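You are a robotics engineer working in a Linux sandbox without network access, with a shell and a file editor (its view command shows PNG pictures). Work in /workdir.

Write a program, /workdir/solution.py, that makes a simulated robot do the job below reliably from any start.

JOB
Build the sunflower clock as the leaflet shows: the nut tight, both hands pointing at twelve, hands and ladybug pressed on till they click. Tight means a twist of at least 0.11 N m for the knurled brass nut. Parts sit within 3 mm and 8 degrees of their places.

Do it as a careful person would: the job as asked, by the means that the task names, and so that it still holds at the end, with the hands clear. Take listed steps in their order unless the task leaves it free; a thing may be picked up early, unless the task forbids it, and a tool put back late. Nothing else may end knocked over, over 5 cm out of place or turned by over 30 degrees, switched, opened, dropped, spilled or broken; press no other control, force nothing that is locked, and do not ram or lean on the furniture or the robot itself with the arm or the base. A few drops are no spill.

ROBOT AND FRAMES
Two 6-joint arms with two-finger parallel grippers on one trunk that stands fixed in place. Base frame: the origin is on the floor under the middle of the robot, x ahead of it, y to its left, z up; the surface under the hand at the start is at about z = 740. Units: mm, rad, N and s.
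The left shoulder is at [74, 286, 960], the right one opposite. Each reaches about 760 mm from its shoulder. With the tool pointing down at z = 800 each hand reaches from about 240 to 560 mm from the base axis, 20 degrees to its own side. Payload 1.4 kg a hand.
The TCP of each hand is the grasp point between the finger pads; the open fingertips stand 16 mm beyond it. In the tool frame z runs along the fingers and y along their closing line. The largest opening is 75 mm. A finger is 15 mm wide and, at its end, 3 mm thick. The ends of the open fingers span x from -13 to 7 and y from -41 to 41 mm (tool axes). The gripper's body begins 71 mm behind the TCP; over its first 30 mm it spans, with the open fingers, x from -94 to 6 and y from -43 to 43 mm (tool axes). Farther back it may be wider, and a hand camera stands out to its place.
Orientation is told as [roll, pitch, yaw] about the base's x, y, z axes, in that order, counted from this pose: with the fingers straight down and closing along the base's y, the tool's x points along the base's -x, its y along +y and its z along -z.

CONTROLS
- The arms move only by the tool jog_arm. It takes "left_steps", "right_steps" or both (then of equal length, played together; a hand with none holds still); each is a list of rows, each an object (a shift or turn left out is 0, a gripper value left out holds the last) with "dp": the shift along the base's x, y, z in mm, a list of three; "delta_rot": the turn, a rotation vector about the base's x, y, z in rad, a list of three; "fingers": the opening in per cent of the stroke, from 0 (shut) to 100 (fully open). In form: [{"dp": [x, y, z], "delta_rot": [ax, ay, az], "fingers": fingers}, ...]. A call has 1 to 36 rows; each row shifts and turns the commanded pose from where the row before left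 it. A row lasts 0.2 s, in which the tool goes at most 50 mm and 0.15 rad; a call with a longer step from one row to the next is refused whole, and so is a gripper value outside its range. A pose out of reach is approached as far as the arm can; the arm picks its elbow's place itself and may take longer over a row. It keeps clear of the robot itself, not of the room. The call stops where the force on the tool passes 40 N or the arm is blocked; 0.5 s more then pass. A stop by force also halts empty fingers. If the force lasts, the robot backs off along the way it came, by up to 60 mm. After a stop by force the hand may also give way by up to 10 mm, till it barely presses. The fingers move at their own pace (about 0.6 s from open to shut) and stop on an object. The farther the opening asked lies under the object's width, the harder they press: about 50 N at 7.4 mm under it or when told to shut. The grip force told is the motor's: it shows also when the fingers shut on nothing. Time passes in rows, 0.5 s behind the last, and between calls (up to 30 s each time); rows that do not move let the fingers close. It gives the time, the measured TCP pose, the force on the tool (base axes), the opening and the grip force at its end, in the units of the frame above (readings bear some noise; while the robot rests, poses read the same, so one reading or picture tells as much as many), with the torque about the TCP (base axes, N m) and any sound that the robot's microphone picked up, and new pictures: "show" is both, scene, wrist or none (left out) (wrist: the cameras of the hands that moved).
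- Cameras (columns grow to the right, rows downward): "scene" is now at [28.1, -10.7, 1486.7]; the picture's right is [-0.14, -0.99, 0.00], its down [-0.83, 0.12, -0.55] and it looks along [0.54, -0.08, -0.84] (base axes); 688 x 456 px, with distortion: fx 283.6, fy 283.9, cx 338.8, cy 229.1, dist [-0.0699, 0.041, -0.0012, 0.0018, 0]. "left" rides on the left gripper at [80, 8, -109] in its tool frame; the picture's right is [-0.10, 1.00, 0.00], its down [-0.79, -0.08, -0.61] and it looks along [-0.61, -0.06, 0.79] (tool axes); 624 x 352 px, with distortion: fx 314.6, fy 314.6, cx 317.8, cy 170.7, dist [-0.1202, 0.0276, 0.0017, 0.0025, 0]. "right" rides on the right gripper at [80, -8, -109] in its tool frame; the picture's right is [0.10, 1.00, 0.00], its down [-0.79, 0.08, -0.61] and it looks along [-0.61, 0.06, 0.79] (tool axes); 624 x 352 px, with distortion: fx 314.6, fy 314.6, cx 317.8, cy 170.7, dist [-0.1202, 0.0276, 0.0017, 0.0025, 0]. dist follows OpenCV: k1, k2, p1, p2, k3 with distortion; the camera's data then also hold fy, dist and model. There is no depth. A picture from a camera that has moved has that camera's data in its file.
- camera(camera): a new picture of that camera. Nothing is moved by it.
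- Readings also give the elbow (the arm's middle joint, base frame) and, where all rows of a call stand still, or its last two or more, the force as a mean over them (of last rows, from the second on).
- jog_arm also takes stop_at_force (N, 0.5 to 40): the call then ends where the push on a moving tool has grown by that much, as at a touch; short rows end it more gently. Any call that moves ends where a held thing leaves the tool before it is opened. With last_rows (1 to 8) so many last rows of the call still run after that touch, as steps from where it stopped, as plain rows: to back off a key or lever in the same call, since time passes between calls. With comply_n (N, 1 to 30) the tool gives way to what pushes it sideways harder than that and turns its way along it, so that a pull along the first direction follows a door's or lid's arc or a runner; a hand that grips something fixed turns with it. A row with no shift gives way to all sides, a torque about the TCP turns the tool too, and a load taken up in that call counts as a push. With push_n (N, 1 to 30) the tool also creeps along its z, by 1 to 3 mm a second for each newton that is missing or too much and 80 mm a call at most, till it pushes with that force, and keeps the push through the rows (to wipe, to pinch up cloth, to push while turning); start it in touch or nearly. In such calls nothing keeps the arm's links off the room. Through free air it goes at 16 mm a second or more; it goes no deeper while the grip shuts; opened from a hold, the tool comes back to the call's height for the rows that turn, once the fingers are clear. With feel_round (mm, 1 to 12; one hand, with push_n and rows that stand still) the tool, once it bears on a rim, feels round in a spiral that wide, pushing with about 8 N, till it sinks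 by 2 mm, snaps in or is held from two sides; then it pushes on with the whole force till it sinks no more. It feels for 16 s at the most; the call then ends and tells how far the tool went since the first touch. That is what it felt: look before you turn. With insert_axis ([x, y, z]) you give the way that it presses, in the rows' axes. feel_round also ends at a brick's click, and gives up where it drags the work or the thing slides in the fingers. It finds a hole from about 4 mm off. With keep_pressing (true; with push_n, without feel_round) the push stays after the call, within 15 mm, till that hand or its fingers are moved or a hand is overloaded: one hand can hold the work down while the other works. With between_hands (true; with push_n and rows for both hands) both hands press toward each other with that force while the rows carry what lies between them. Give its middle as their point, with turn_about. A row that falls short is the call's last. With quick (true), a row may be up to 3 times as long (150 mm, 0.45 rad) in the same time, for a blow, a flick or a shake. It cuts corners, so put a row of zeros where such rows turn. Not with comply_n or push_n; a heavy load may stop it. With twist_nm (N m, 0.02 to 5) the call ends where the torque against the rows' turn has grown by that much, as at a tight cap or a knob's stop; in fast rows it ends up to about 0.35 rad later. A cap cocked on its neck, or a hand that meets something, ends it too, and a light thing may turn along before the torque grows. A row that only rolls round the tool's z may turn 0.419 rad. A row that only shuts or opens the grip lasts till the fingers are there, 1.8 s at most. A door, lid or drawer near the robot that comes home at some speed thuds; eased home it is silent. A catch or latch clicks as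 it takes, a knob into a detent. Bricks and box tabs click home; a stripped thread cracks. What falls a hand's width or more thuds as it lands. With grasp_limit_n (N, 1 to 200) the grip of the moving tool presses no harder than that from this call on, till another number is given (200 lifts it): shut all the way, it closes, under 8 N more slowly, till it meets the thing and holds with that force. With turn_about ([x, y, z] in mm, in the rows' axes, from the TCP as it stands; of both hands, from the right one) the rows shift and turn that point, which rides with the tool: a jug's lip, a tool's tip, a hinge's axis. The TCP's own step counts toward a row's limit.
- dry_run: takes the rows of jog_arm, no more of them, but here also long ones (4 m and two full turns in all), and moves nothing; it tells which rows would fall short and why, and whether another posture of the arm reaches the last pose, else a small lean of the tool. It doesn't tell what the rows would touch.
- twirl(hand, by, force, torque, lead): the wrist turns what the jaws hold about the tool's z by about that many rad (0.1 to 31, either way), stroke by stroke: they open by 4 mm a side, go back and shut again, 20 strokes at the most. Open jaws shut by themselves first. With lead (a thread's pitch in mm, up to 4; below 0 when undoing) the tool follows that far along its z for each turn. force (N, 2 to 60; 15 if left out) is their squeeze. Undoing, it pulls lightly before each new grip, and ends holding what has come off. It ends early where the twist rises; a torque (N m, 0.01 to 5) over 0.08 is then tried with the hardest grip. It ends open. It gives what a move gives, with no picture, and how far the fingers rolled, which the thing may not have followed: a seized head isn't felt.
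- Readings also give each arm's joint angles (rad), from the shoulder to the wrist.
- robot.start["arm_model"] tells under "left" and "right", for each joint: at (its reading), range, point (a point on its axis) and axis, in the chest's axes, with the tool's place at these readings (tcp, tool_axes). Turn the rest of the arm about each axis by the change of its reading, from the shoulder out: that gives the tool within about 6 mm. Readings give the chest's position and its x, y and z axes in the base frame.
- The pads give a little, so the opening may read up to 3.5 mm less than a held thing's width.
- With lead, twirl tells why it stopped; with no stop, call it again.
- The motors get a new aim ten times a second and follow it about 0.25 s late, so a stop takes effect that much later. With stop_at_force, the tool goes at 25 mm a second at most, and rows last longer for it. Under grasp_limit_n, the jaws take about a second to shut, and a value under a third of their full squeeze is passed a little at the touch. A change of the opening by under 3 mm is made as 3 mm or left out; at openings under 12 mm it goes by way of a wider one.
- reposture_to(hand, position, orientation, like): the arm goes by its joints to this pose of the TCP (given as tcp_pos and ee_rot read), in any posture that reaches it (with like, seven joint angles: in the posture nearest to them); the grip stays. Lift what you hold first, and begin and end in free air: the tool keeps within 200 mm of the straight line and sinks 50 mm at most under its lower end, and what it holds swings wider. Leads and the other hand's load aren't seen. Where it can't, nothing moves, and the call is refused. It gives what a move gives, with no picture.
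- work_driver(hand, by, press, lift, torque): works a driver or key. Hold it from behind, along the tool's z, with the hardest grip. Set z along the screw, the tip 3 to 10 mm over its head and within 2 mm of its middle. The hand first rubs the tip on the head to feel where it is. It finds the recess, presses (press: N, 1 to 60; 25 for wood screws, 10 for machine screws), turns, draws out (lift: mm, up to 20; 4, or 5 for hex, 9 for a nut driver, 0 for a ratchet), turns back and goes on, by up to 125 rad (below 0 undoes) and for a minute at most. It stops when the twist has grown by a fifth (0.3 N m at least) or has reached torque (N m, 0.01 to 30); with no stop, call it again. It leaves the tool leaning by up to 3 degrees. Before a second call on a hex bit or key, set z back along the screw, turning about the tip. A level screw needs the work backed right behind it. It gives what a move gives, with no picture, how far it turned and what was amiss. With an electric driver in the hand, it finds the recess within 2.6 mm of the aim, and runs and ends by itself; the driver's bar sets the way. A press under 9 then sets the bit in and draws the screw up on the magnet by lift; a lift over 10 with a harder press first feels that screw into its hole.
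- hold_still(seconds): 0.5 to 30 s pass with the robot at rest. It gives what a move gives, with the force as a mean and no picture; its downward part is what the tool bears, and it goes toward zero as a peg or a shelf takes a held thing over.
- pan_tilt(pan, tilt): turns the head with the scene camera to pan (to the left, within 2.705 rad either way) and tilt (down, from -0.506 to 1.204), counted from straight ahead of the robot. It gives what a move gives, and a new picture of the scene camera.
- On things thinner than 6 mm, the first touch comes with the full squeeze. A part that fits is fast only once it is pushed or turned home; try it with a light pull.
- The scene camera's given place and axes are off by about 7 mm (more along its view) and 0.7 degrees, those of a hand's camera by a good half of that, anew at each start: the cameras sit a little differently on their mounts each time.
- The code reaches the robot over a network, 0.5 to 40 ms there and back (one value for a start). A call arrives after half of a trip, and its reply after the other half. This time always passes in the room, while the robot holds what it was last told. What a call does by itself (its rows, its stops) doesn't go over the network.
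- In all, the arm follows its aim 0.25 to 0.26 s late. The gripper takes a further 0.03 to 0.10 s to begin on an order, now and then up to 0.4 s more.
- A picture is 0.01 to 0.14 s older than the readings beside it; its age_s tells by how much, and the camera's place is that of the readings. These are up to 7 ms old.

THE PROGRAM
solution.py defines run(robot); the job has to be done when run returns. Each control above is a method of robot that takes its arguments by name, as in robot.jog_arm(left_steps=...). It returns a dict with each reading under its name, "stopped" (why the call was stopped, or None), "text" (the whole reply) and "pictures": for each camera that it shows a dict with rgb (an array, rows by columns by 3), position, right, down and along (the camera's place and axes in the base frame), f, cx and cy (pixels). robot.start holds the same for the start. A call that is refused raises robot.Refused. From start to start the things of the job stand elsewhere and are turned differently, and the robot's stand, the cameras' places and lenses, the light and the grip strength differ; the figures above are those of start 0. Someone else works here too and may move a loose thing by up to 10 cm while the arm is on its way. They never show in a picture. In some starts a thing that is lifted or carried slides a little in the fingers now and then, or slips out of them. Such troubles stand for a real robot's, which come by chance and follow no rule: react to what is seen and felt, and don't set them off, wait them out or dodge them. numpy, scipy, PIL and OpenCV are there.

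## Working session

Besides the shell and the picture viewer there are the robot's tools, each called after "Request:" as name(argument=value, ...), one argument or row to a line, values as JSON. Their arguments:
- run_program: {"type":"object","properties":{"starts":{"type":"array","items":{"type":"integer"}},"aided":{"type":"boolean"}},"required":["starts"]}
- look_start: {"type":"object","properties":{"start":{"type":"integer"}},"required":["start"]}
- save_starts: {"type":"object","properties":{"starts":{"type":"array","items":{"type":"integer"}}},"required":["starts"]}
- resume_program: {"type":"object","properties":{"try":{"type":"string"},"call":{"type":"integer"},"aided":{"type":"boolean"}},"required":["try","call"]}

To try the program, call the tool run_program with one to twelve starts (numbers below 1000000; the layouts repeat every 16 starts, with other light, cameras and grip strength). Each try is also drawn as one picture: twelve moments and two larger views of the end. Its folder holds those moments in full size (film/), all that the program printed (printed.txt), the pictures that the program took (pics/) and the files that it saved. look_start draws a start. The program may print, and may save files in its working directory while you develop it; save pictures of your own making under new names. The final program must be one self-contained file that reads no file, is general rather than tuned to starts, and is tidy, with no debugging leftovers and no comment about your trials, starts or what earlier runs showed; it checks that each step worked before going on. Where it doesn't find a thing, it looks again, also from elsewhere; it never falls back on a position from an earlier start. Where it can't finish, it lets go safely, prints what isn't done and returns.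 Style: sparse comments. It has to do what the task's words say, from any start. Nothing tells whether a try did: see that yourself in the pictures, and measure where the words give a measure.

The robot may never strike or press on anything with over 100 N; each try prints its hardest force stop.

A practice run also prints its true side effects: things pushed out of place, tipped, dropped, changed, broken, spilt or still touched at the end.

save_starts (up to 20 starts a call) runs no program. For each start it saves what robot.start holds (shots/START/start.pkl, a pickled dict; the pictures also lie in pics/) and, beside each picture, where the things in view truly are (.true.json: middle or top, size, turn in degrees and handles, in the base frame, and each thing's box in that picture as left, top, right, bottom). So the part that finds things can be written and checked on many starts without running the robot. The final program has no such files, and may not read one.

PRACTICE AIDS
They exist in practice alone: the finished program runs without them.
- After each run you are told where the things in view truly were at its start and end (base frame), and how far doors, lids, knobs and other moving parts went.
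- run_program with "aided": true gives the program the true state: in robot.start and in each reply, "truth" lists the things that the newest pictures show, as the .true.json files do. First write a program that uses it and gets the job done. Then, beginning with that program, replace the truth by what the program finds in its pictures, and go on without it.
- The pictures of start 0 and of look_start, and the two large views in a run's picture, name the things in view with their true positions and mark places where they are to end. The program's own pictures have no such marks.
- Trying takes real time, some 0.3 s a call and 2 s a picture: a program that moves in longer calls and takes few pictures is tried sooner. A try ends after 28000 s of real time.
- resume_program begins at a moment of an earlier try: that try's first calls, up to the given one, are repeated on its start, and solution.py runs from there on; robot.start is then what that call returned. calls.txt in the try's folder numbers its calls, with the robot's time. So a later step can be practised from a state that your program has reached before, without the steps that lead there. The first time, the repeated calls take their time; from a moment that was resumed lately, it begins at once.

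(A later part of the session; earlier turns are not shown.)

View /workdir/view/s.png

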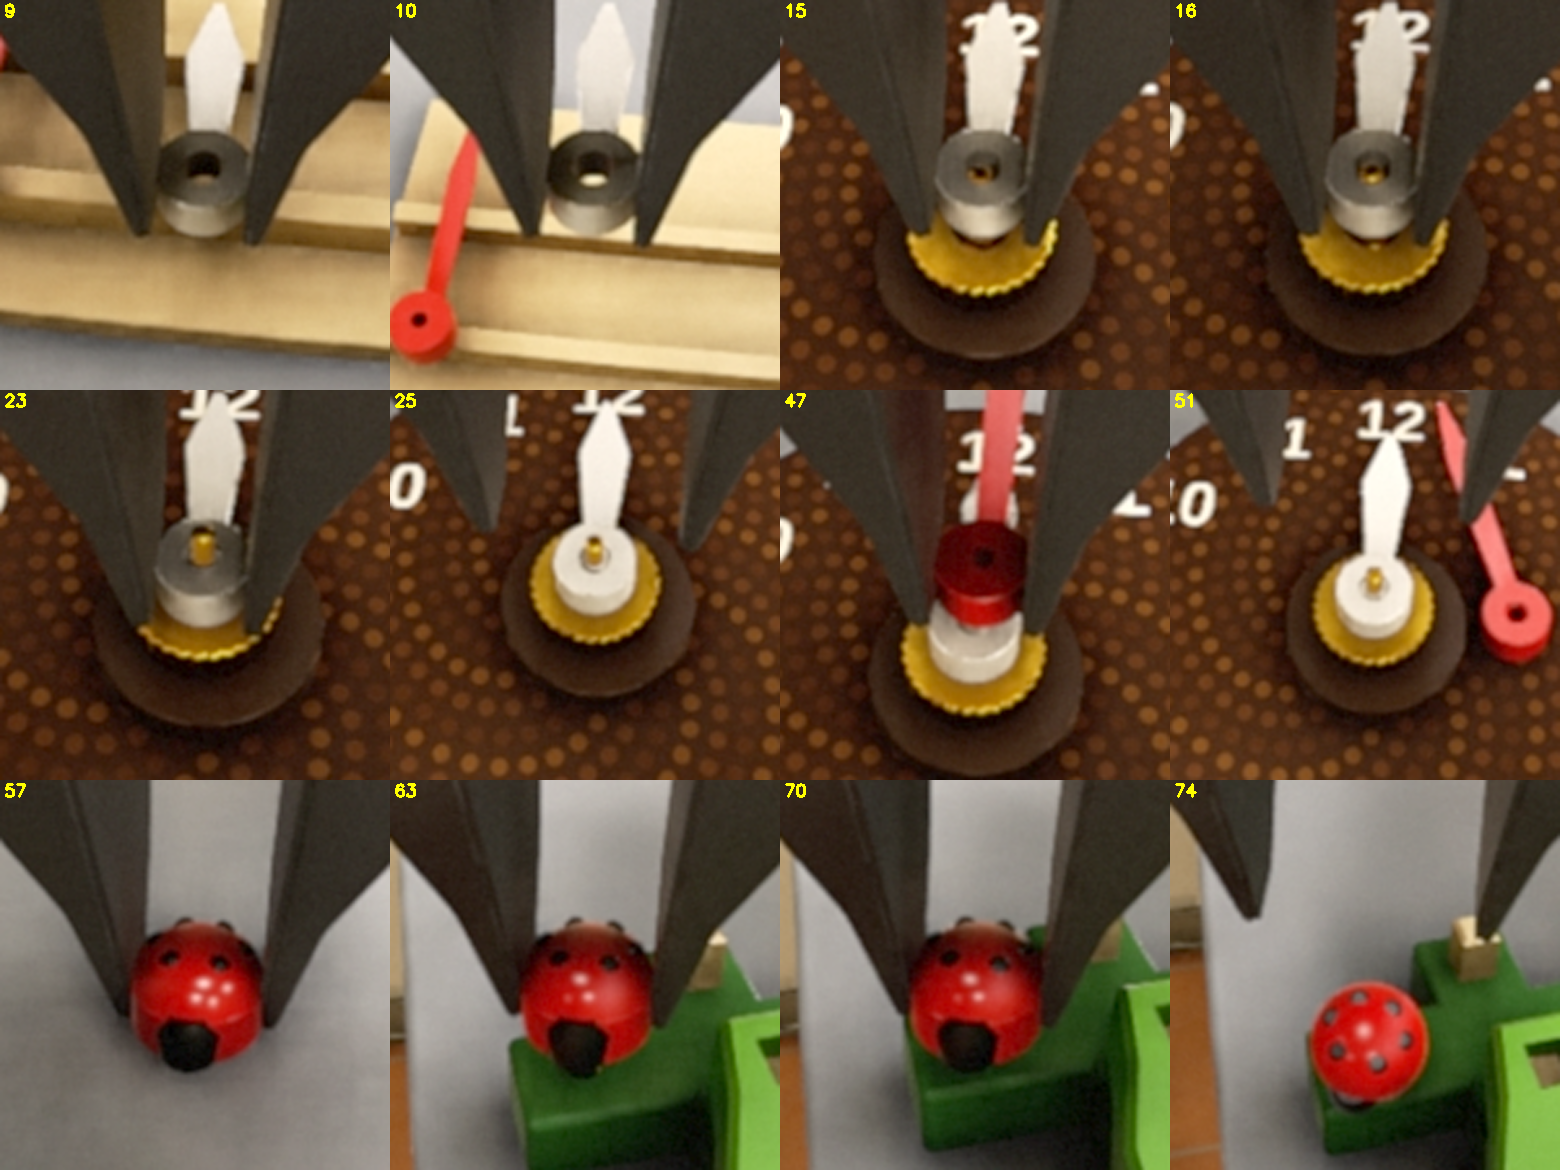

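```bash
cd /workdir && ls -la . src dev && cat build.sh && cat src/10_geom.py src/20_vision.py
```

```text
.:
total 80
drwxr-xr-x  9 agent agent  4096 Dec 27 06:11 .
drwxr-xr-x 22 root  root   4096 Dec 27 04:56 ..
-rwxr-xr-x  1 agent agent    97 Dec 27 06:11 build.sh
drwxr-xr-x  3 agent agent  4096 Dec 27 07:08 dev
drwxr-xr-x  2 agent agent  4096 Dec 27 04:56 pics
drwxr-xr-x 17 agent agent  4096 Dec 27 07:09 runs
drwxr-xr-x 18 agent agent  4096 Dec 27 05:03 shots
-rw-r--r--  1 agent agent 36997 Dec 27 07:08 solution.py
drwxr-xr-x  2 agent agent  4096 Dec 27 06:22 src
drwxr-xr-x  3 agent agent  4096 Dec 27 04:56 start0
drwxr-xr-x  2 agent agent  4096 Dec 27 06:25 view

dev:
total 26196
drwxr-xr-x 3 agent agent     4096 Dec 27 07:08 .
drwxr-xr-x 9 agent agent     4096 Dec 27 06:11 ..
drwxr-xr-x 2 agent agent     4096 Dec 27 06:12 __pycache__
-rw-r--r-- 1 agent agent 26535220 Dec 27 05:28 back.pkl
-rw-r--r-- 1 agent agent      396 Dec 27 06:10 cal4.pkl
-rw-r--r-- 1 agent agent      808 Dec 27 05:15 crop.py
-rw-r--r-- 1 agent agent     1722 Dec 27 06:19 dialT.pkl
-rw-r--r-- 1 agent agent     1804 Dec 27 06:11 e1.py
-rw-r--r-- 1 agent agent     7986 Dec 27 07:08 e2.py
-rw-r--r-- 1 agent agent      814 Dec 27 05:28 hand.pkl
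-rw-r--r-- 1 agent agent     2951 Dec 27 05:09 lib0.py
-rw-r--r-- 1 agent agent      448 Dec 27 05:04 mont.py
-rw-r--r-- 1 agent agent      928 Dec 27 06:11 rec.py
-rw-r--r-- 1 agent agent     1237 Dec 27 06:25 sh.py
-rw-r--r-- 1 agent agent      692 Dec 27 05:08 sheet.py
-rw-r--r-- 1 agent agent   133162 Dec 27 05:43 sweep.pkl
-rw-r--r-- 1 agent agent     1132 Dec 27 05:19 t1.py
-rw-r--r-- 1 agent agent     1506 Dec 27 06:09 t10.py
-rw-r--r-- 1 agent agent      939 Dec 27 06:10 t11.py
-rw-r--r-- 1 agent agent     1615 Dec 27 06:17 t12.py
-rw-r--r-- 1 agent agent     6361 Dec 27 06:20 t13.py
-rw-r--r-- 1 agent agent     1107 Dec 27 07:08 t14.py
-rw-r--r-- 1 agent agent     1232 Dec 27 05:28 t2.py
-rw-r--r-- 1 agent agent     2437 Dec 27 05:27 t3.py
-rw-r--r-- 1 agent agent      569 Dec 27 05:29 t4.py
-rw-r--r-- 1 agent agent      821 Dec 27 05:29 t5.py
-rw-r--r-- 1 agent agent     1878 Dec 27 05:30 t6.py
-rw-r--r-- 1 agent agent      670 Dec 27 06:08 t7.py
-rw-r--r-- 1 agent agent     1905 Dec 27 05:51 t8.py
-rw-r--r-- 1 agent agent      549 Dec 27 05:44 t9.py
-rw-r--r-- 1 agent agent     8263 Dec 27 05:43 v.py
-rw-r--r-- 1 agent agent     6600 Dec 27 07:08 x.py
-rw-r--r-- 1 agent agent      934 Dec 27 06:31 z.py

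src:
total 48
drwxr-xr-x 2 agent agent  4096 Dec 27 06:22 .
drwxr-xr-x 9 agent agent  4096 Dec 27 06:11 ..
-rw-r--r-- 1 agent agent  2083 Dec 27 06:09 10_geom.py
-rw-r--r-- 1 agent agent 12695 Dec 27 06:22 20_vision.py
-rw-r--r-- 1 agent agent  1031 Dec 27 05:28 25_hand.py
-rw-r--r-- 1 agent agent  4000 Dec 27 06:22 30_parts.py
-rw-r--r-- 1 agent agent  3092 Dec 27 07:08 40_kin.py
-rw-r--r-- 1 agent agent  6110 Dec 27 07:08 45_arm.py
#!/bin/sh
# usage: build.sh [dev file to append]
cd /workdir; cat src/[0-9]*.py $1 > solution.py
import cmath
import functools
import itertools
import math

import cv2
import numpy as np
from scipy.optimize import least_squares, linear_sum_assignment
from scipy.spatial import ConvexHull
from scipy.spatial.transform import Rotation

TABLE = 740.0
DOWN = np.diag([-1.0, 1.0, -1.0])
UP = np.array([0.0, 0.0, 1.0])


# ---------------------------------------------------------------- geometry

def rot(v):
    return cv2.Rodrigues(np.asarray(v, float))[0]


def rotvec(R):
    return Rotation.from_matrix(R).as_rotvec()


def pose(p=(0, 0, 0), R=None):
    T = np.eye(4)
    T[:3, 3] = p
    if R is not None:
        T[:3, :3] = R
    return T


def flat(x, y, z, yaw=0.0):
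    return pose((x, y, z), rot([0, 0, yaw]))


def inv(T):
    return pose(-T[:3, :3].T @ T[:3, 3], T[:3, :3].T)


def apply(T, P):
    return np.asarray(P, float) @ T[:3, :3].T + T[:3, 3]


def twist(x):
    return pose(x[:3], rot(x[3:]))


def untwist(T):
    return np.r_[T[:3, 3], rotvec(T[:3, :3])]


def heading(T):
    return math.atan2(T[1, 0], T[0, 0])


def lean(T):
    return math.acos(min(1.0, max(-1.0, T[2, 2])))


def wrap(a):
    return (a + math.pi) % (2 * math.pi) - math.pi


def norm(v):
    return float(np.linalg.norm(v))


def unit(v):
    return v / (np.linalg.norm(v, axis=-1, keepdims=True) + 1e-12)


def circle(r, n=24, at=(0, 0)):
    a = np.arange(n) * 2 * math.pi / n
    return np.c_[np.cos(a), np.sin(a)] * r + at


def rect(x0, x1, y0, y1):
    return np.array([[x0, y0], [x1, y0], [x1, y1], [x0, y1]], float)


def turned(outline, a):
    return outline @ rot([0, 0, a])[:2, :2].T


def inset(outline, d):
    e = unit(np.roll(outline, -1, 0) - outline)
    n1 = np.c_[-e[:, 1], e[:, 0]]
    n0 = np.roll(n1, 1, 0)
    return outline + d * (n0 + n1) / (1 + (n0 * n1).sum(1))[:, None]


def ring(outline, z):
    return np.c_[outline, np.full(len(outline), float(z))]


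def prism(outline, z0, z1, bevel=0.0):
    if not bevel:
        return [ring(outline, z0), ring(outline, z1)]
    return [ring(outline, z0), ring(outline, z1 - bevel), ring(inset(outline, bevel), z1)]


# ---------------------------------------------------------------- pictures

def ramp(x, a, b):
    return np.clip((x - a) / (b - a), 0, 1)


def band(x, a, b, c, d):
    return ramp(x, a, b) * ramp(x, d, c)


# Membership in a colour class by hue, saturation and value (the table's value is 1).
COLOURS = {
    "green": lambda h, s, v: band(h, 72, 88, 150, 170) * ramp(s, 0.2, 0.45) * ramp(v, 0.05, 0.12),
    "leaf": lambda h, s, v: band(h, 66, 78, 112, 125) * ramp(s, 0.3, 0.6) * ramp(v, 0.15, 0.3),
    "yellow": lambda h, s, v: band(h, 30, 38, 62, 75) * ramp(s, 0.35, 0.65) * ramp(v, 0.3, 0.5),
    "orange": lambda h, s, v: band(h, 4, 11, 30, 42) * ramp(s, 0.35, 0.65) * ramp(v, 0.3, 0.5),
    "red": lambda h, s, v: band(h, -30, -15, 10, 22) * ramp(s, 0.35, 0.6) * ramp(v, 0.25, 0.45),
    "wood": lambda h, s, v: band(h, 10, 22, 55, 80) * ramp(s, 0.1, 0.22) * ramp(v, 0.3, 0.55),
    "brass": lambda h, s, v: band(h, 15, 25, 58, 70) * ramp(s, 0.6, 0.8) * ramp(v, 0.2, 0.35),
    "pin": lambda h, s, v: band(h, 10, 20, 60, 76) * ramp(s, 0.4, 0.65),
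    "brown": lambda h, s, v: band(h, -25, -8, 35, 50) * ramp(s, 0.18, 0.42) * ramp(v, 1.35, 1.0),
    "white": lambda h, s, v: ramp(s, 0.38, 0.18) * ramp(v, 0.6, 1.0),
    "black": lambda h, s, v: ramp(v, 0.75, 0.4),
}


class View:
    """A picture with its lens and the camera's pose T in the room."""

    def __init__(self, pic, T=None):
        self.K = np.array([[pic["f"], 0, pic["cx"]], [0, pic["fy"], pic["cy"]], [0, 0, 1]])
        self.dist = np.array(pic["dist"], float)
        given = pose(pic["position"], np.array([pic["right"], pic["down"], pic["along"]]).T)
        self.T = given if T is None else T
        self.raw = pic["rgb"]
        self.size = np.array(self.raw.shape[1::-1])
        rgb = self.raw.astype(np.float32)
        few = rgb[::3, ::3].reshape(-1, 3)
        top = few.max(1)
        grey = (top - few.min(1) < 0.24 * top) & (top > 70) & (top < 225)
        table = np.median(few[grey], axis=0) if grey.sum() > 300 else np.array([135.0, 132.0, 128.0])
        self.rgb = cv2.GaussianBlur(rgb / table.astype(np.float32), (0, 0), 0.6)
        h, self.s, self.v = cv2.split(cv2.cvtColor(self.rgb, cv2.COLOR_RGB2HSV))
        self.h = np.where(h > 270, h - 360, h)
        self.maps = {}

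    def colour(self, name):
        if name not in self.maps:
            self.maps[name] = COLOURS[name](self.h, self.s, self.v).astype(np.float32)
        return self.maps[name]

    def pixels(self, X):
        """Pixels of points given in the camera's frame."""
        k1, k2, p1, p2, k3 = self.dist
        z = np.maximum(X[..., 2], 1.0)
        x, y = np.clip(X[..., 0] / z, -3, 3), np.clip(X[..., 1] / z, -3, 3)
        r = x * x + y * y
        g = 1 + r * (k1 + r * (k2 + r * k3))
        u = x * g + 2 * p1 * x * y + p2 * (r + 2 * x * x)
        w = y * g + 2 * p2 * x * y + p1 * (r + 2 * y * y)
        return np.stack([u * self.K[0, 0] + self.K[0, 2], w * self.K[1, 1] + self.K[1, 2]], -1)

    def project(self, P):
        return self.pixels(apply(inv(self.T), P))

    def rays(self, uv):
        """Directions in the camera's frame, with a depth of 1."""
        uv = np.asarray(uv, float).reshape(-1, 1, 2)
        xy = cv2.undistortPointsIter(uv, self.K, self.dist, None, None, (1, 12, 0)).reshape(-1, 2)
        return np.c_[xy, np.ones(len(xy))]

    def onto(self, uv, z):
        d = self.rays(uv) @ self.T[:3, :3].T
        return self.T[:3, 3] + d * ((z - self.T[2, 3]) / np.minimum(d[:, 2], -1e-3))[:, None]

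    def within(self, uv, margin=0):
        return ((uv >= margin) & (uv <= self.size - 1 - margin)).all(-1)


def sample(image, uv):
    uv = uv.astype(np.float32)
    return cv2.remap(image, uv[..., 0], uv[..., 1], cv2.INTER_LINEAR, borderMode=cv2.BORDER_REPLICATE)


class Shape:
    """Solids as (colour, rings from bottom to top), and holes as (colour, outline, colour inside)."""

    def __init__(self, solids, holes=(), step=2.0):
        self.colours = [c for c, _ in solids]
        self.corners = np.vstack([r for _, rings in solids for r in rings])
        self.planes, self.balls, edges = [], [], []
        for k, (_, rings) in enumerate(solids):
            pts = np.vstack(rings)
            eq = ConvexHull(pts).equations
            self.planes.append(eq[np.unique(eq.round(3), axis=0, return_index=True)[1]])
            mid = (pts.max(0) + pts.min(0)) / 2
            self.balls.append((mid, np.linalg.norm(pts - mid, axis=1).max()))
            nxt = [np.roll(r, -1, 0) for r in rings]
            sides = [unit(np.cross(b1 - a0, b0 - a1) * -1) for a0, a1, b0, b1 in zip(rings, nxt, rings[1:], nxt[1:])]
            sides = [s * np.sign((s * (r - r.mean(0))).sum()) for s, r in zip(sides, rings)]
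            caps = [np.tile(unit(np.cross(r, n).sum(0)) * sign, (len(r), 1))
                    for r, n, sign in ((rings[0], nxt[0], -1), (rings[-1], nxt[-1], 1))]
            faces = [caps[0]] + sides + [caps[1]]
            for i, r in enumerate(rings):
                edges += [(*e, k, -1) for e in zip(r, nxt[i], faces[i], faces[i + 1])]
            for i, s in enumerate(sides):
                edges += [(*e, k, -1) for e in zip(rings[i], rings[i + 1], np.roll(s, 1, 0), s)]
        self.holes = [(c, inner) for c, _, inner in holes]
        for j, (_, rim, _) in enumerate(holes):
            nxt = np.roll(rim, -1, 0)
            up = unit(np.cross(rim, nxt).sum(0))
            edges += [(a, b, up, np.cross(up, unit(b - a)), -1, j) for a, b in zip(rim, nxt)]
        a, b, n1, n2, solid, hole = (np.array(x) for x in zip(*edges))
        self.a, self.b = a, b
        count = np.maximum(1, np.round(np.linalg.norm(b - a, axis=1) / step)).astype(int)
        self.edge = np.repeat(np.arange(len(a)), count)
        self.t = np.concatenate([(np.arange(n) + 0.5) / n for n in count])[:, None]
        e = self.edge
        self.points = a[e] + (b - a)[e] * self.t
        self.along = unit(b - a)[e]
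        self.weight = np.minimum(1.0, np.linalg.norm(b - a, axis=1) / step)[e]
        self.n1, self.n2, self.solid, self.hole = n1[e], n2[e], solid[e], hole[e]


def cast(rays, things, skip=None):
    """Depth and colour of what rays from the camera meet first; things are (shape, pose in the camera)."""
    depth = np.full(len(rays), np.inf)
    colour = np.full(len(rays), "", dtype="U8")
    length = (rays * rays).sum(1)
    for i, (shape, T) in enumerate(things):
        o, d = inv(T)[:3, 3], rays @ T[:3, :3]
        for k, (eq, (mid, radius)) in enumerate(zip(shape.planes, shape.balls)):
            m = mid - o
            near = m @ m - (d @ m) ** 2 / length < radius ** 2
            if i == 0 and skip is not None:
                near &= skip != k
            idx = np.flatnonzero(near)
            if not len(idx):
                continue
            slope = d[idx] @ eq[:, :3].T
            t = -(eq[:, :3] @ o + eq[:, 3]) / np.where(np.abs(slope) < 1e-9, 1e-9, slope)
            enter = np.where(slope < -1e-9, t, -np.inf).max(1)
            leave = np.where(slope >= -1e-9, t, np.inf).min(1)
            hit = (enter < leave) & (enter > 0) & (enter < depth[idx])
            depth[idx[hit]] = enter[hit]
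            colour[idx[hit]] = shape.colours[k]
    return depth, colour


def outline(view, shape, T, others, margin=2.5):
    """Visible outline samples of a shape at T (camera frame): indices, outward normals, colours within and without."""
    sight = inv(T)[:3, 3] - shape.points
    f1, f2 = (shape.n1 * sight).sum(1), (shape.n2 * sight).sum(1)
    idx = np.flatnonzero(np.where(shape.hole < 0, f1 * f2 < 0, f1 > 0.25 * np.linalg.norm(sight, axis=1)))
    X = apply(T, shape.points[idx])
    uv = view.pixels(X)
    keep = view.within(uv, 4) & (X[:, 2] > 20)
    idx, X, uv = idx[keep], X[keep], uv[keep]
    if not len(idx):
        return idx, uv, np.array([], "U8"), np.array([], "U8"), np.zeros(0)
    tangent = view.pixels(X + 0.5 * shape.along[idx] @ T[:3, :3].T) - uv
    span = np.linalg.norm(tangent, axis=1)
    normal = unit(np.c_[tangent[:, 1], -tangent[:, 0]])
    hole = shape.hole[idx]
    out = np.where(hole[:, None] < 0, shape.n1[idx] + shape.n2[idx], shape.n2[idx])
    normal *= np.sign(((view.pixels(X + 0.5 * out @ T[:3, :3].T) - uv) * normal).sum(1))[:, None]
    inner = np.array([shape.colours[s] if h < 0 else shape.holes[h][0] for s, h in zip(shape.solid[idx], hole)], "U8")
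    things = [(shape, T)] + list(others)
    skip = shape.solid[idx]
    d_in, c_in = cast(view.rays(uv - margin * normal), things, skip)
    d_out, outer = cast(view.rays(uv + margin * normal), things, skip)
    slack = X[:, 2] - 2.5 * margin * X[:, 2] / view.K[0, 0]
    outer = np.where(hole < 0, outer, np.array([shape.holes[h][1] if h >= 0 else "" for h in hole], "U8"))
    keep = ((d_in > slack) | ((c_in == inner) & (hole < 0))) & (d_out > slack) & (outer != inner)
    weight = shape.weight[idx] * np.minimum(1.0, span * 2 * X[:, 2] / view.K[0, 0]) ** 2
    return idx[keep], normal[keep], inner[keep], outer[keep], weight[keep]


def edges_near(view, uv, normal, inner, outer, reach):
    """Offset along each normal to the nearest edge with the right colour within, and its strength."""
    s = np.arange(-reach - 3, reach + 3.01, 0.5)
    grid = uv[:, None] + s[None, :, None] * normal[:, None]
    member = np.zeros(grid.shape[:2], np.float32)
    for name in set(inner):
        rows = inner == name
        member[rows] = sample(view.colour(name), grid[rows])
    rgb = sample(view.rgb, grid)
    dark = outer == "hole"
    member[dark] = rgb[dark].max(2) / np.maximum(rgb[dark].max((1, 2)), 0.2)[:, None]
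    drop = (member[:, 2:-10] + member[:, 4:-8] - member[:, 8:-4] - member[:, 10:-2]) / 2
    k = (drop * np.exp(-0.25 * (s[6:-6] / reach) ** 2)).argmax(1)
    n = np.arange(len(uv))
    strength, k = drop[n, k], k + 6
    within, without = rgb[n, k - 5], rgb[n, k + 5]
    # Judged across the part's own colour, its shading doesn't shift the edge.
    own = unit(within)
    vivid = ~dark & ~np.isin(inner, ("black", "brown", "white")) & ~np.isin(outer, ("black", "brown"))
    axis = without - within
    axis -= own * (own * axis).sum(1, keepdims=True) * np.where(vivid & (inner != "wood"), 0.85, 0.0)[:, None]
    line = (rgb * unit(axis)[:, None]).sum(2)
    slope = np.pad(line[:, 2:] - line[:, :-2], ((0, 0), (1, 1)))
    window = k[:, None] + np.arange(-4, 5)
    j = window[n, slope[n[:, None], window].argmax(1)]
    a, b, c = slope[n, j - 1], slope[n, j], slope[n, j + 1]
    offset = s[j] + 0.5 * np.clip(0.5 * (a - c) / np.minimum(a - 2 * b + c, -1e-6), -1, 1)
    return offset, ramp(strength, 0.15, 0.5) * ramp(b, 0.01, 0.04)


class Fit:
    def __init__(self, T, share, count, info):
        self.T, self.share, self.count, self.info = T, share, count, info

    def good(self, share=0.6, count=20):
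        return self.share >= share and self.count >= count


def fit(view, parts, T, sigma, others=(), reaches=(8, 5, 3, 2, 2), prior=None):
    """Refines the pose T (camera frame) of a group of (shape, pose in the group) on its outlines.

    sigma is the doubt about the prior pose, in the group's own axes. Others may hide parts of it."""
    prior = T if prior is None else prior
    firm = 1 / np.asarray(sigma, float) ** 2
    share, count, H = 0.0, 0, np.zeros((6, 6))
    for reach in reaches:
        found = []
        for i, (shape, at) in enumerate(parts):
            rest = [(s, T @ a) for j, (s, a) in enumerate(parts) if j != i] + list(others)
            idx, normal, inner, outer, weight = outline(view, shape, T @ at, rest)
            found.append((apply(at, shape.points[idx]), normal, inner, outer, weight))
        P, normal, inner, outer, weight = (np.concatenate(x) for x in zip(*found))
        if len(P) < 6:
            return Fit(T, 0.0, 0, H)
        uv = view.pixels(apply(T, P))
        offset, strength = edges_near(view, uv, normal, inner, outer, reach)
        goal = (uv * normal).sum(1) + offset
        for scale in np.maximum(0.5, reach * np.array([0.6, 0.4, 0.25, 0.2])):
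            here = (view.pixels(apply(T, P)) * normal).sum(1)
            J = np.stack([((view.pixels(apply(T @ twist(d), P)) * normal).sum(1) - here) / d.sum()
                          for d in np.diag([1e-2] * 3 + [1e-4] * 3)], 1)
            miss = goal - here
            w = weight * strength / (1 + (miss / scale) ** 2) ** 2 / max(1.0, scale) ** 2
            H = J.T @ (J * w[:, None])
            T = T @ twist(np.linalg.solve(H + np.diag(firm), J.T @ (w * miss) - firm * untwist(inv(prior) @ T)))
        agree = weight * (np.abs(miss) < 1.2) * (strength > 0.3)
        share, count = agree.sum() / weight.sum(), agree.sum()
    return Fit(T, share, count, H)
```

```bash
cd /workdir && cat src/25_hand.py src/30_parts.py src/40_kin.py src/45_arm.py
```

```text
# ---------------------------------------------------------------- the gripper

SIDE = {"right": 1, "left": -1}
TIP = 16.0
# Sections of a finger: z, rear x, front x, inner y, outer y.
FINGER_END = [(-30, -46.5, 7, 2.3, 15.5), (-9.5, -26.8, 7, 0.6, 7.1), (TIP, -5.2, 7, 0, 2.75)]
FINGER_ROOTS = ([(-60.9, -66, 7, 1.7, 25.1), (-52.7, -60, 7, 1.7, 25.1)],
                [(-68.6, -66, 5.6, 2.7, 24.5), (-47.7, -56, 5.6, 2.7, 24.4)])


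@functools.lru_cache(maxsize=None)
def gripper(side, width):
    def span(x0, x1, y0, y1, sign):
        return rect(x0, x1, *sorted((sign * (width / 2 + y0), sign * (width / 2 + y1))))

    solids = [("black", prism(rect(-94, -0.9, -37.8, 37.8), -100, -68.9))]
    for sign, root, front in zip((SIDE[side], -SIDE[side]), FINGER_ROOTS, (-20, 5.7)):
        rings = [ring(span(*s[1:], sign), s[0]) for s in root + FINGER_END]
        solids += [("black", rings[:4]), ("black", rings[3:]),
                   ("black", prism(span(-94, front, -35, 20, sign), -72, -61.7))]
    return Shape(solids)


# ---------------------------------------------------------------- the kit
# Each part's origin is on its underside, under its hole; x points to twelve or to its tip.

DECK, PEG_TOP, PEG_RING, BUG_PIN = 16.0, 27.0, 68.0, -172.0
RAIL, DIAL_STAND = 18.0, 24.0


def mirrored(half):
    half = np.array(half, float)
    return np.vstack([half * [1, -1], half[::-1]])


def keyed(half, cut):
    return np.array([[-half, -half], [half, -half], [half, half - cut], [half - cut, half], [-half, half]])


def rod(radius, z0, z1, bevel=0.0, x=0.0, n=16):
    return prism(circle(radius, n, (x, 0)), z0, z1, bevel)


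def back_shape():
    boards = [circle(86.2, 48), rect(-183.4, -80, -10.4, 10.4), rect(-155.4, -134.6, -29.3, 29.3)]
    pegs = [turned(rect(-7, 7, -3, 3) + [PEG_RING, 0], k * math.pi / 6) for k in range(12)]
    pegs += [rect(-4.1, 4.1, -4.1, 4.1) + [-145, y] for y in (19, -19)]
    return Shape([("green", prism(b, 0, DECK, 0.4)) for b in boards]
                 + [("wood", prism(p, DECK, PEG_TOP, 0.9)) for p in pegs]
                 + [("pin", rod(2.6, DECK, 37, 0.6, 44, 10)), ("pin", rod(3, DECK, 23.5, 0.6, BUG_PIN, 12))])


def movement_shape():
    return Shape([("black", prism(keyed(28.2, 14.1), 0, 22, 1)), ("pin", rod(5.05, 22, 46.9, 0.8)),
                  ("white", rod(3.2, 46.9, 56.4, 0.4)), ("pin", rod(1.7, 56.4, 63.5, 0.6, n=10))])


def petal_shape(colour):
    half = [(-11.9, 7.9), (5, 11.8), (16.7, 15.6), (26.4, 16.5), (37.1, 13.4), (47.5, 7), (54.4, 1.6)]
    return Shape([(colour, prism(mirrored(half), 0, 13.8, 1.8))],
                 [(colour, ring(rect(-7.25, 7.25, -3.2, 3.2), 13.8), "hole")])


def leaf_shape():
    half = [(-10.1, 8), (3.9, 11.5), (17.7, 17), (28, 18.1), (39.7, 14.5), (50.9, 7.5), (58.2, 1.7)]
    return Shape([("leaf", prism(mirrored(half), 0, 14, 1.8))],
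                 [("leaf", ring(rect(-4.35, 4.35, -4.35, 4.35), 14), "hole")])


def dial_shape():
    return Shape([("brown", rod(78.2, 0, 5, 0.5, n=48)), ("brown", rod(20.5, 5, 14.7, n=24))],
                 [("brown", ring(circle(5.5, 16), 14.7), "hole")])


def nut_shape():
    return Shape([("brass", rod(12.85, 0, 8.5, 0.5, n=24))], [("brass", ring(circle(5.1, 16), 8.5), "hole")], 1.2)


def hand_shape(colour, hub, hole, blade):
    return Shape([(colour, rod(hub, 0, 8.5, n=24)), (colour, prism(mirrored(blade), 0, 1.5))],
                 [(colour, ring(circle(hole, 12), 8.5), "hole")], 1.2)


def ladybug_shape():
    dome = [ring(circle(10.6 * math.cos(a)), 7.8 + 8.6 * math.sin(a)) for a in (0, 0.35, 0.7, 1.05, 1.35)]
    head = [ring(circle(4.4 * math.cos(a), 12, (9.8, 0)), 5 + 4.4 * math.sin(a)) for a in (-1.2, -0.6, 0, 0.6, 1.2)]
    return Shape([("red", [ring(circle(10.6), 0)] + dome), ("black", head)], step=1.2)


def rack_shape():
    rails = [prism(rect(x - 2.7, x + 2.7, -58.5, 58.5), 7.7, RAIL) for x in (0, 33.3)]
    return Shape([("wood", p) for p in [prism(rect(-19.5, 78.3, -60.7, 60.7), 0, 7.7)] + rails])


SHAPES = {
    "back": back_shape(), "movement": movement_shape(), "orange petal": petal_shape("orange"),
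    "yellow petal": petal_shape("yellow"), "leaf": leaf_shape(), "dial": dial_shape(), "nut": nut_shape(),
    "hour hand": hand_shape("white", 7.9, 2.95, [(7, 2.65), (29, 5.4), (43, 0.95)]),
    "minute hand": hand_shape("red", 7.6, 1.7, [(7, 2.5), (45.2, 3.65), (66.5, 0.7)]),
    "ladybug": ladybug_shape(), "rack": rack_shape(),
}


def petal_seat(hour):
    return flat(0, 0, 0, -hour * math.pi / 6) @ flat(PEG_RING, 0, DECK)


# The leaflet's steps: each kind with its seats on the back.
SEATS = {
    "movement": [flat(0, 0, 8)],
    "orange petal": [petal_seat(h) for h in range(12) if h % 3 == 0],
    "yellow petal": [petal_seat(h) for h in range(12) if h % 3],
    "leaf": [flat(-145, 19 * s, DECK, s * math.pi / 2) for s in (1, -1)],
    "dial": [flat(0, 0, 30)],
    "nut": [flat(0, 0, 45)],
    "hour hand": [flat(0, 0, 55)],
    "minute hand": [flat(0, 0, 64.5)],
    "ladybug": [flat(BUG_PIN, 0, DECK)],
}


# ---------------------------------------------------------------- the arms

JOINTS = [0, 1, 3, 4, 5, 6]
STIFFNESS = np.array([80.0, 80.0, 80.0, 10.0, 10.0, 10.0])


def about(axis, a):
    c, s = math.cos(a), math.sin(a)
    return np.array([[[1, 0, 0], [0, c, -s], [0, s, c]], [[c, 0, s], [0, 1, 0], [-s, 0, c]],
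                     [[c, -s, 0], [s, c, 0], [0, 0, 1]]][axis])


class Chain:
    """Kinematics in closed form: a turret, three parallel pitch joints, a yaw joint and a roll joint."""

    def __init__(self, model, chest):
        # The left arm counts its turret, yaw and roll the other way round.
        sign, middle = np.array([1, 0, 0, 0, 1, 1]) * (model["axis"][0][2] - 1) + 1, np.eye(6)[4] * math.pi / 2
        q, *stops = (np.c_[model["at"], model["range"]][JOINTS].T - middle) * sign + middle
        self.low, self.high = np.sort(stops, axis=0)
        P, roll = np.array(model["point"])[JOINTS] + chest, unit(np.array(model["axis"][-1]))
        self.base = P[0] * [1, 1, 0]
        wrist = P[5] + roll * (roll @ (P[4] - P[5]))
        plane = (np.vstack([P[1:4], wrist]) - self.base) @ about(2, q[0])
        spots = plane[:, 2] + 1j * plane[:, 0]
        self.shoulder = spots[0]
        self.links = np.diff(spots) * np.exp(-1j * np.cumsum(q[1:4]))
        self.tool = np.eye(4)
        axes = Rotation.from_matrix(np.array(model["tool_axes"]).T).as_matrix()
        self.tool = inv(self.fk(q)) @ pose(np.array(model["tcp"]) + chest, axes)
        self.flange = inv(self.tool)

    def fk(self, q):
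        w = self.shoulder + self.links @ np.exp(1j * np.cumsum(q[1:4]))
        turret = about(2, q[0])
        R = turret @ about(1, q[1] + q[2] + q[3]) @ about(0, q[4] - math.pi / 2) @ about(2, q[5])
        return pose(self.base + turret @ [w.imag, 0, w.real], R) @ self.tool

    def ik(self, T):
        """The joints for T; beyond reach, those of the stretched arm."""
        W = T @ self.flange
        x, y, z = W[:3, 3] - self.base
        turret = math.atan2(y, x)
        R = about(2, -turret) @ W[:3, :3]
        pitch = math.atan2(R[0, 2], R[2, 2]) % (2 * math.pi)
        upper, fore, hand = self.links
        d = z + 1j * math.hypot(x, y) - self.shoulder - hand * cmath.exp(1j * pitch)
        cosine = (abs(d) ** 2 - abs(upper) ** 2 - abs(fore) ** 2) / (2 * abs(upper) * abs(fore))
        elbow = math.acos(min(1.0, max(-1.0, cosine))) - cmath.phase(fore / upper)
        lift = cmath.phase(d / (upper + fore * cmath.exp(1j * elbow)))
        yaw = math.pi / 2 - math.asin(min(1.0, max(-1.0, R[1, 2])))
        return np.array([turret, lift, elbow, pitch - lift - elbow, yaw, math.atan2(R[1, 0], R[1, 1])])

    def flex(self, q, force):
        """How far the motors' aim must lead for the tool to push with this force."""
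        p = self.fk(q)[:3, 3]
        return np.array([(self.fk(q + d)[:3, 3] - p) @ force for d in np.eye(6) * 1e-3]) / STIFFNESS

    def slack(self, q):
        """How far q is from the joints' stops and from the stretched arm."""
        return min((q - self.low).min(), (self.high - q).min(), (q[2] - 0.45) / 3)


LEVER = np.array([420.0, 420.0, 300.0, 240.0, 170.0, 60.0])


def tool_pose(reply, side):
    return pose(reply[side + "_tcp_pos"], Rotation.from_euler("xyz", reply[side + "_ee_rot"]).as_matrix() @ DOWN)


class Arm:
    """Poses are true ones; q is what the motors read, and lead how far their aim runs ahead of that."""

    def __init__(self, robot, side):
        self.robot, self.side = robot, side
        self.chain = Chain(robot.start["arm_model"][side], np.array(robot.start["chest position"]))
        self.offset, self.lead, self.way = np.zeros(6), np.zeros(6), np.zeros(6)
        self.friction = np.array([4.0, 13.0, 4.0, 3.0, 4.0, 4.0]) * 1e-3
        self.play, self.lag = 0.003, 0.0
        self.q = self.chain.ik(tool_pose(robot.start, side))
        self.take(robot.start)
        self.mount = self.find_mount(robot.start["pictures"][side])

    def find_mount(self, pic):
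        view = View(pic)
        given = inv(view.T) @ tool_pose(self.reply, self.side)
        hand = [(gripper(self.side, round(self.width, 1)), np.eye(4))]
        found = fit(view, hand, given, [6, 4, 6, 0.005, 0.005, 0.005], reaches=(30, 25, 15, 10, 8, 5, 3, 2))
        return inv(found.T if found.good(0.4, 60) else given)

    def take(self, reply):
        q = self.chain.ik(tool_pose(reply, self.side))
        self.lag = float(np.clip(self.lag + (q[0] - self.q[0]) / self.play, -1, 1))
        self.reply, self.q, self.width = reply, q, reply[self.side + "_width"]
        self.force = np.array(reply.get(self.side + "_mean force", reply[self.side + "_contact_force"]))

    @property
    def joints(self):
        return self.q + self.offset - np.eye(6)[0] * self.play * self.lag

    @property
    def T(self):
        return self.chain.fk(self.joints)

    def slack(self, T):
        return self.chain.slack(self.chain.ik(T) - self.offset)

    def view(self):
        view = View(self.reply["pictures"][self.side], self.T @ self.mount)
        view.hand = [(gripper(self.side, round(self.width, 1)), inv(self.mount))]
        return view

    def look(self):
        self.jog([{}], show=True)
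        return self.view()

    def jog(self, rows, show=False, **options):
        self.take(self.robot.jog_arm(**{self.side + "_steps": rows}, show="wrist" if show else "none", **options))
        return self.reply

    def follow(self, path, opening=None, show=False, free=True, push=0.0, **options):
        """Runs through true joint angles, a row each, leading every joint by its friction."""
        q0, way0, here = self.q, self.way, self.joints
        steps = np.diff(np.vstack([here, path]), axis=0)
        aim = start = self.chain.fk(q0 + self.lead)
        rows, way, lag, pushes = [], np.zeros(6), self.lag, np.broadcast_to(push, len(path))
        for k, goal in enumerate(path):
            ahead = steps[k:k + 3].sum(0) if k else steps[:3].sum(0)
            total = np.abs(steps.sum(0)) * LEVER
            way = np.where((np.abs(ahead) * LEVER > 0.3) | ((way == 0) & (total > 0.3)), np.sign(ahead), way)
            lag = way[0] or lag
            wanted = goal - self.offset + np.eye(6)[0] * self.play * lag
            lead = way * self.friction + (self.chain.flex(goal, -UP * pushes[k]) if pushes[k] else 0)
            T = self.chain.fk(np.clip(wanted + lead, self.chain.low, self.chain.high))
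            n = math.ceil(max(norm(T[:3, 3] - aim[:3, 3]) / 49, norm(rotvec(T[:3, :3] @ aim[:3, :3].T)) / 0.148, 1))
            for left in range(n, 0, -1):
                dp = ((T[:3, 3] - aim[:3, 3]) / left).round(1)
                turn = (rotvec(T[:3, :3] @ aim[:3, :3].T) / left).round(4)
                aim = pose(aim[:3, 3] + dp, rot(turn) @ aim[:3, :3])
                rows.append({"dp": dp.tolist(), "delta_rot": turn.tolist()})
        if opening is not None:
            rows[0]["fingers"] = min(100.0, opening / 0.75)
        rows += [{}] * show
        for k in range(0, len(rows), 36):
            if self.jog(rows[k:k + 36], show and k + 36 >= len(rows), **options)["stopped"]:
                self.lead, self.way = np.zeros(6), np.zeros(6)
                return False
        self.lead = self.chain.ik(aim) - self.q
        moved = (self.q - q0) * way > 0.002
        if free:
            clear = moved & (way * way0 < 0) & ((self.q - q0) * way > 2 * self.friction)
            self.friction += 0.15 * clear * np.clip((wanted - self.q) * way, -0.01, 0.01)
            self.friction = np.clip(self.friction, 0.001, 0.06)
            most = 1.5 * self.friction + 0.003
            self.lead = np.where(moved, way * self.friction, np.clip(self.lead, -most, most))
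        self.way = np.where(moved, way, 0)
        return True

    def line(self, T, step=25.0, **options):
        """Straight to the pose T."""
        A = self.T
        shift, turn = T[:3, 3] - A[:3, 3], rotvec(T[:3, :3] @ A[:3, :3].T)
        n = math.ceil(max(norm(shift) / step, norm(turn) / 0.1, 1))
        shares = np.r_[np.arange(1, n) / n, 1 - 0.3 / n, 1]
        return self.follow([self.chain.ik(pose(A[:3, 3] + shift * s, rot(turn * s) @ A[:3, :3])) for s in shares], **options)

    def swing(self, T, **options):
        """To the pose T by way of the joints, without sinking under the straight line."""
        A, a, b = self.T, self.joints, self.chain.ik(T)
        n = math.ceil(max(np.abs(b - a).max() / 0.13, abs(b[0] - a[0] - b[5] + a[5]) / 0.13,
                          (np.abs(b - a) * LEVER)[[0, 2]].max() / 42, norm(T[:3, 3] - A[:3, 3]) / 40, 1))
        path = []
        for s in np.r_[np.arange(1, n) / n, 1 - 0.3 / n, 1]:
            q = a + (b - a) * s
            P = self.chain.fk(q)
            P[2, 3] = A[2, 3] + (T[2, 3] - A[2, 3]) * s
            level = self.chain.ik(P)
            path.append(level if self.chain.slack(level - self.offset) > 0 else q)
        return self.follow(path, **options)

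    def grip(self, opening, show=False, **options):
        return self.jog([{"fingers": min(100.0, opening / 0.75)}] + [{}] * 2, show, **options)


def stance(p, yaw, pitch=0.0, roll=0.0):
    return pose(p, about(2, yaw) @ about(1, pitch) @ about(0, roll) @ DOWN)
```

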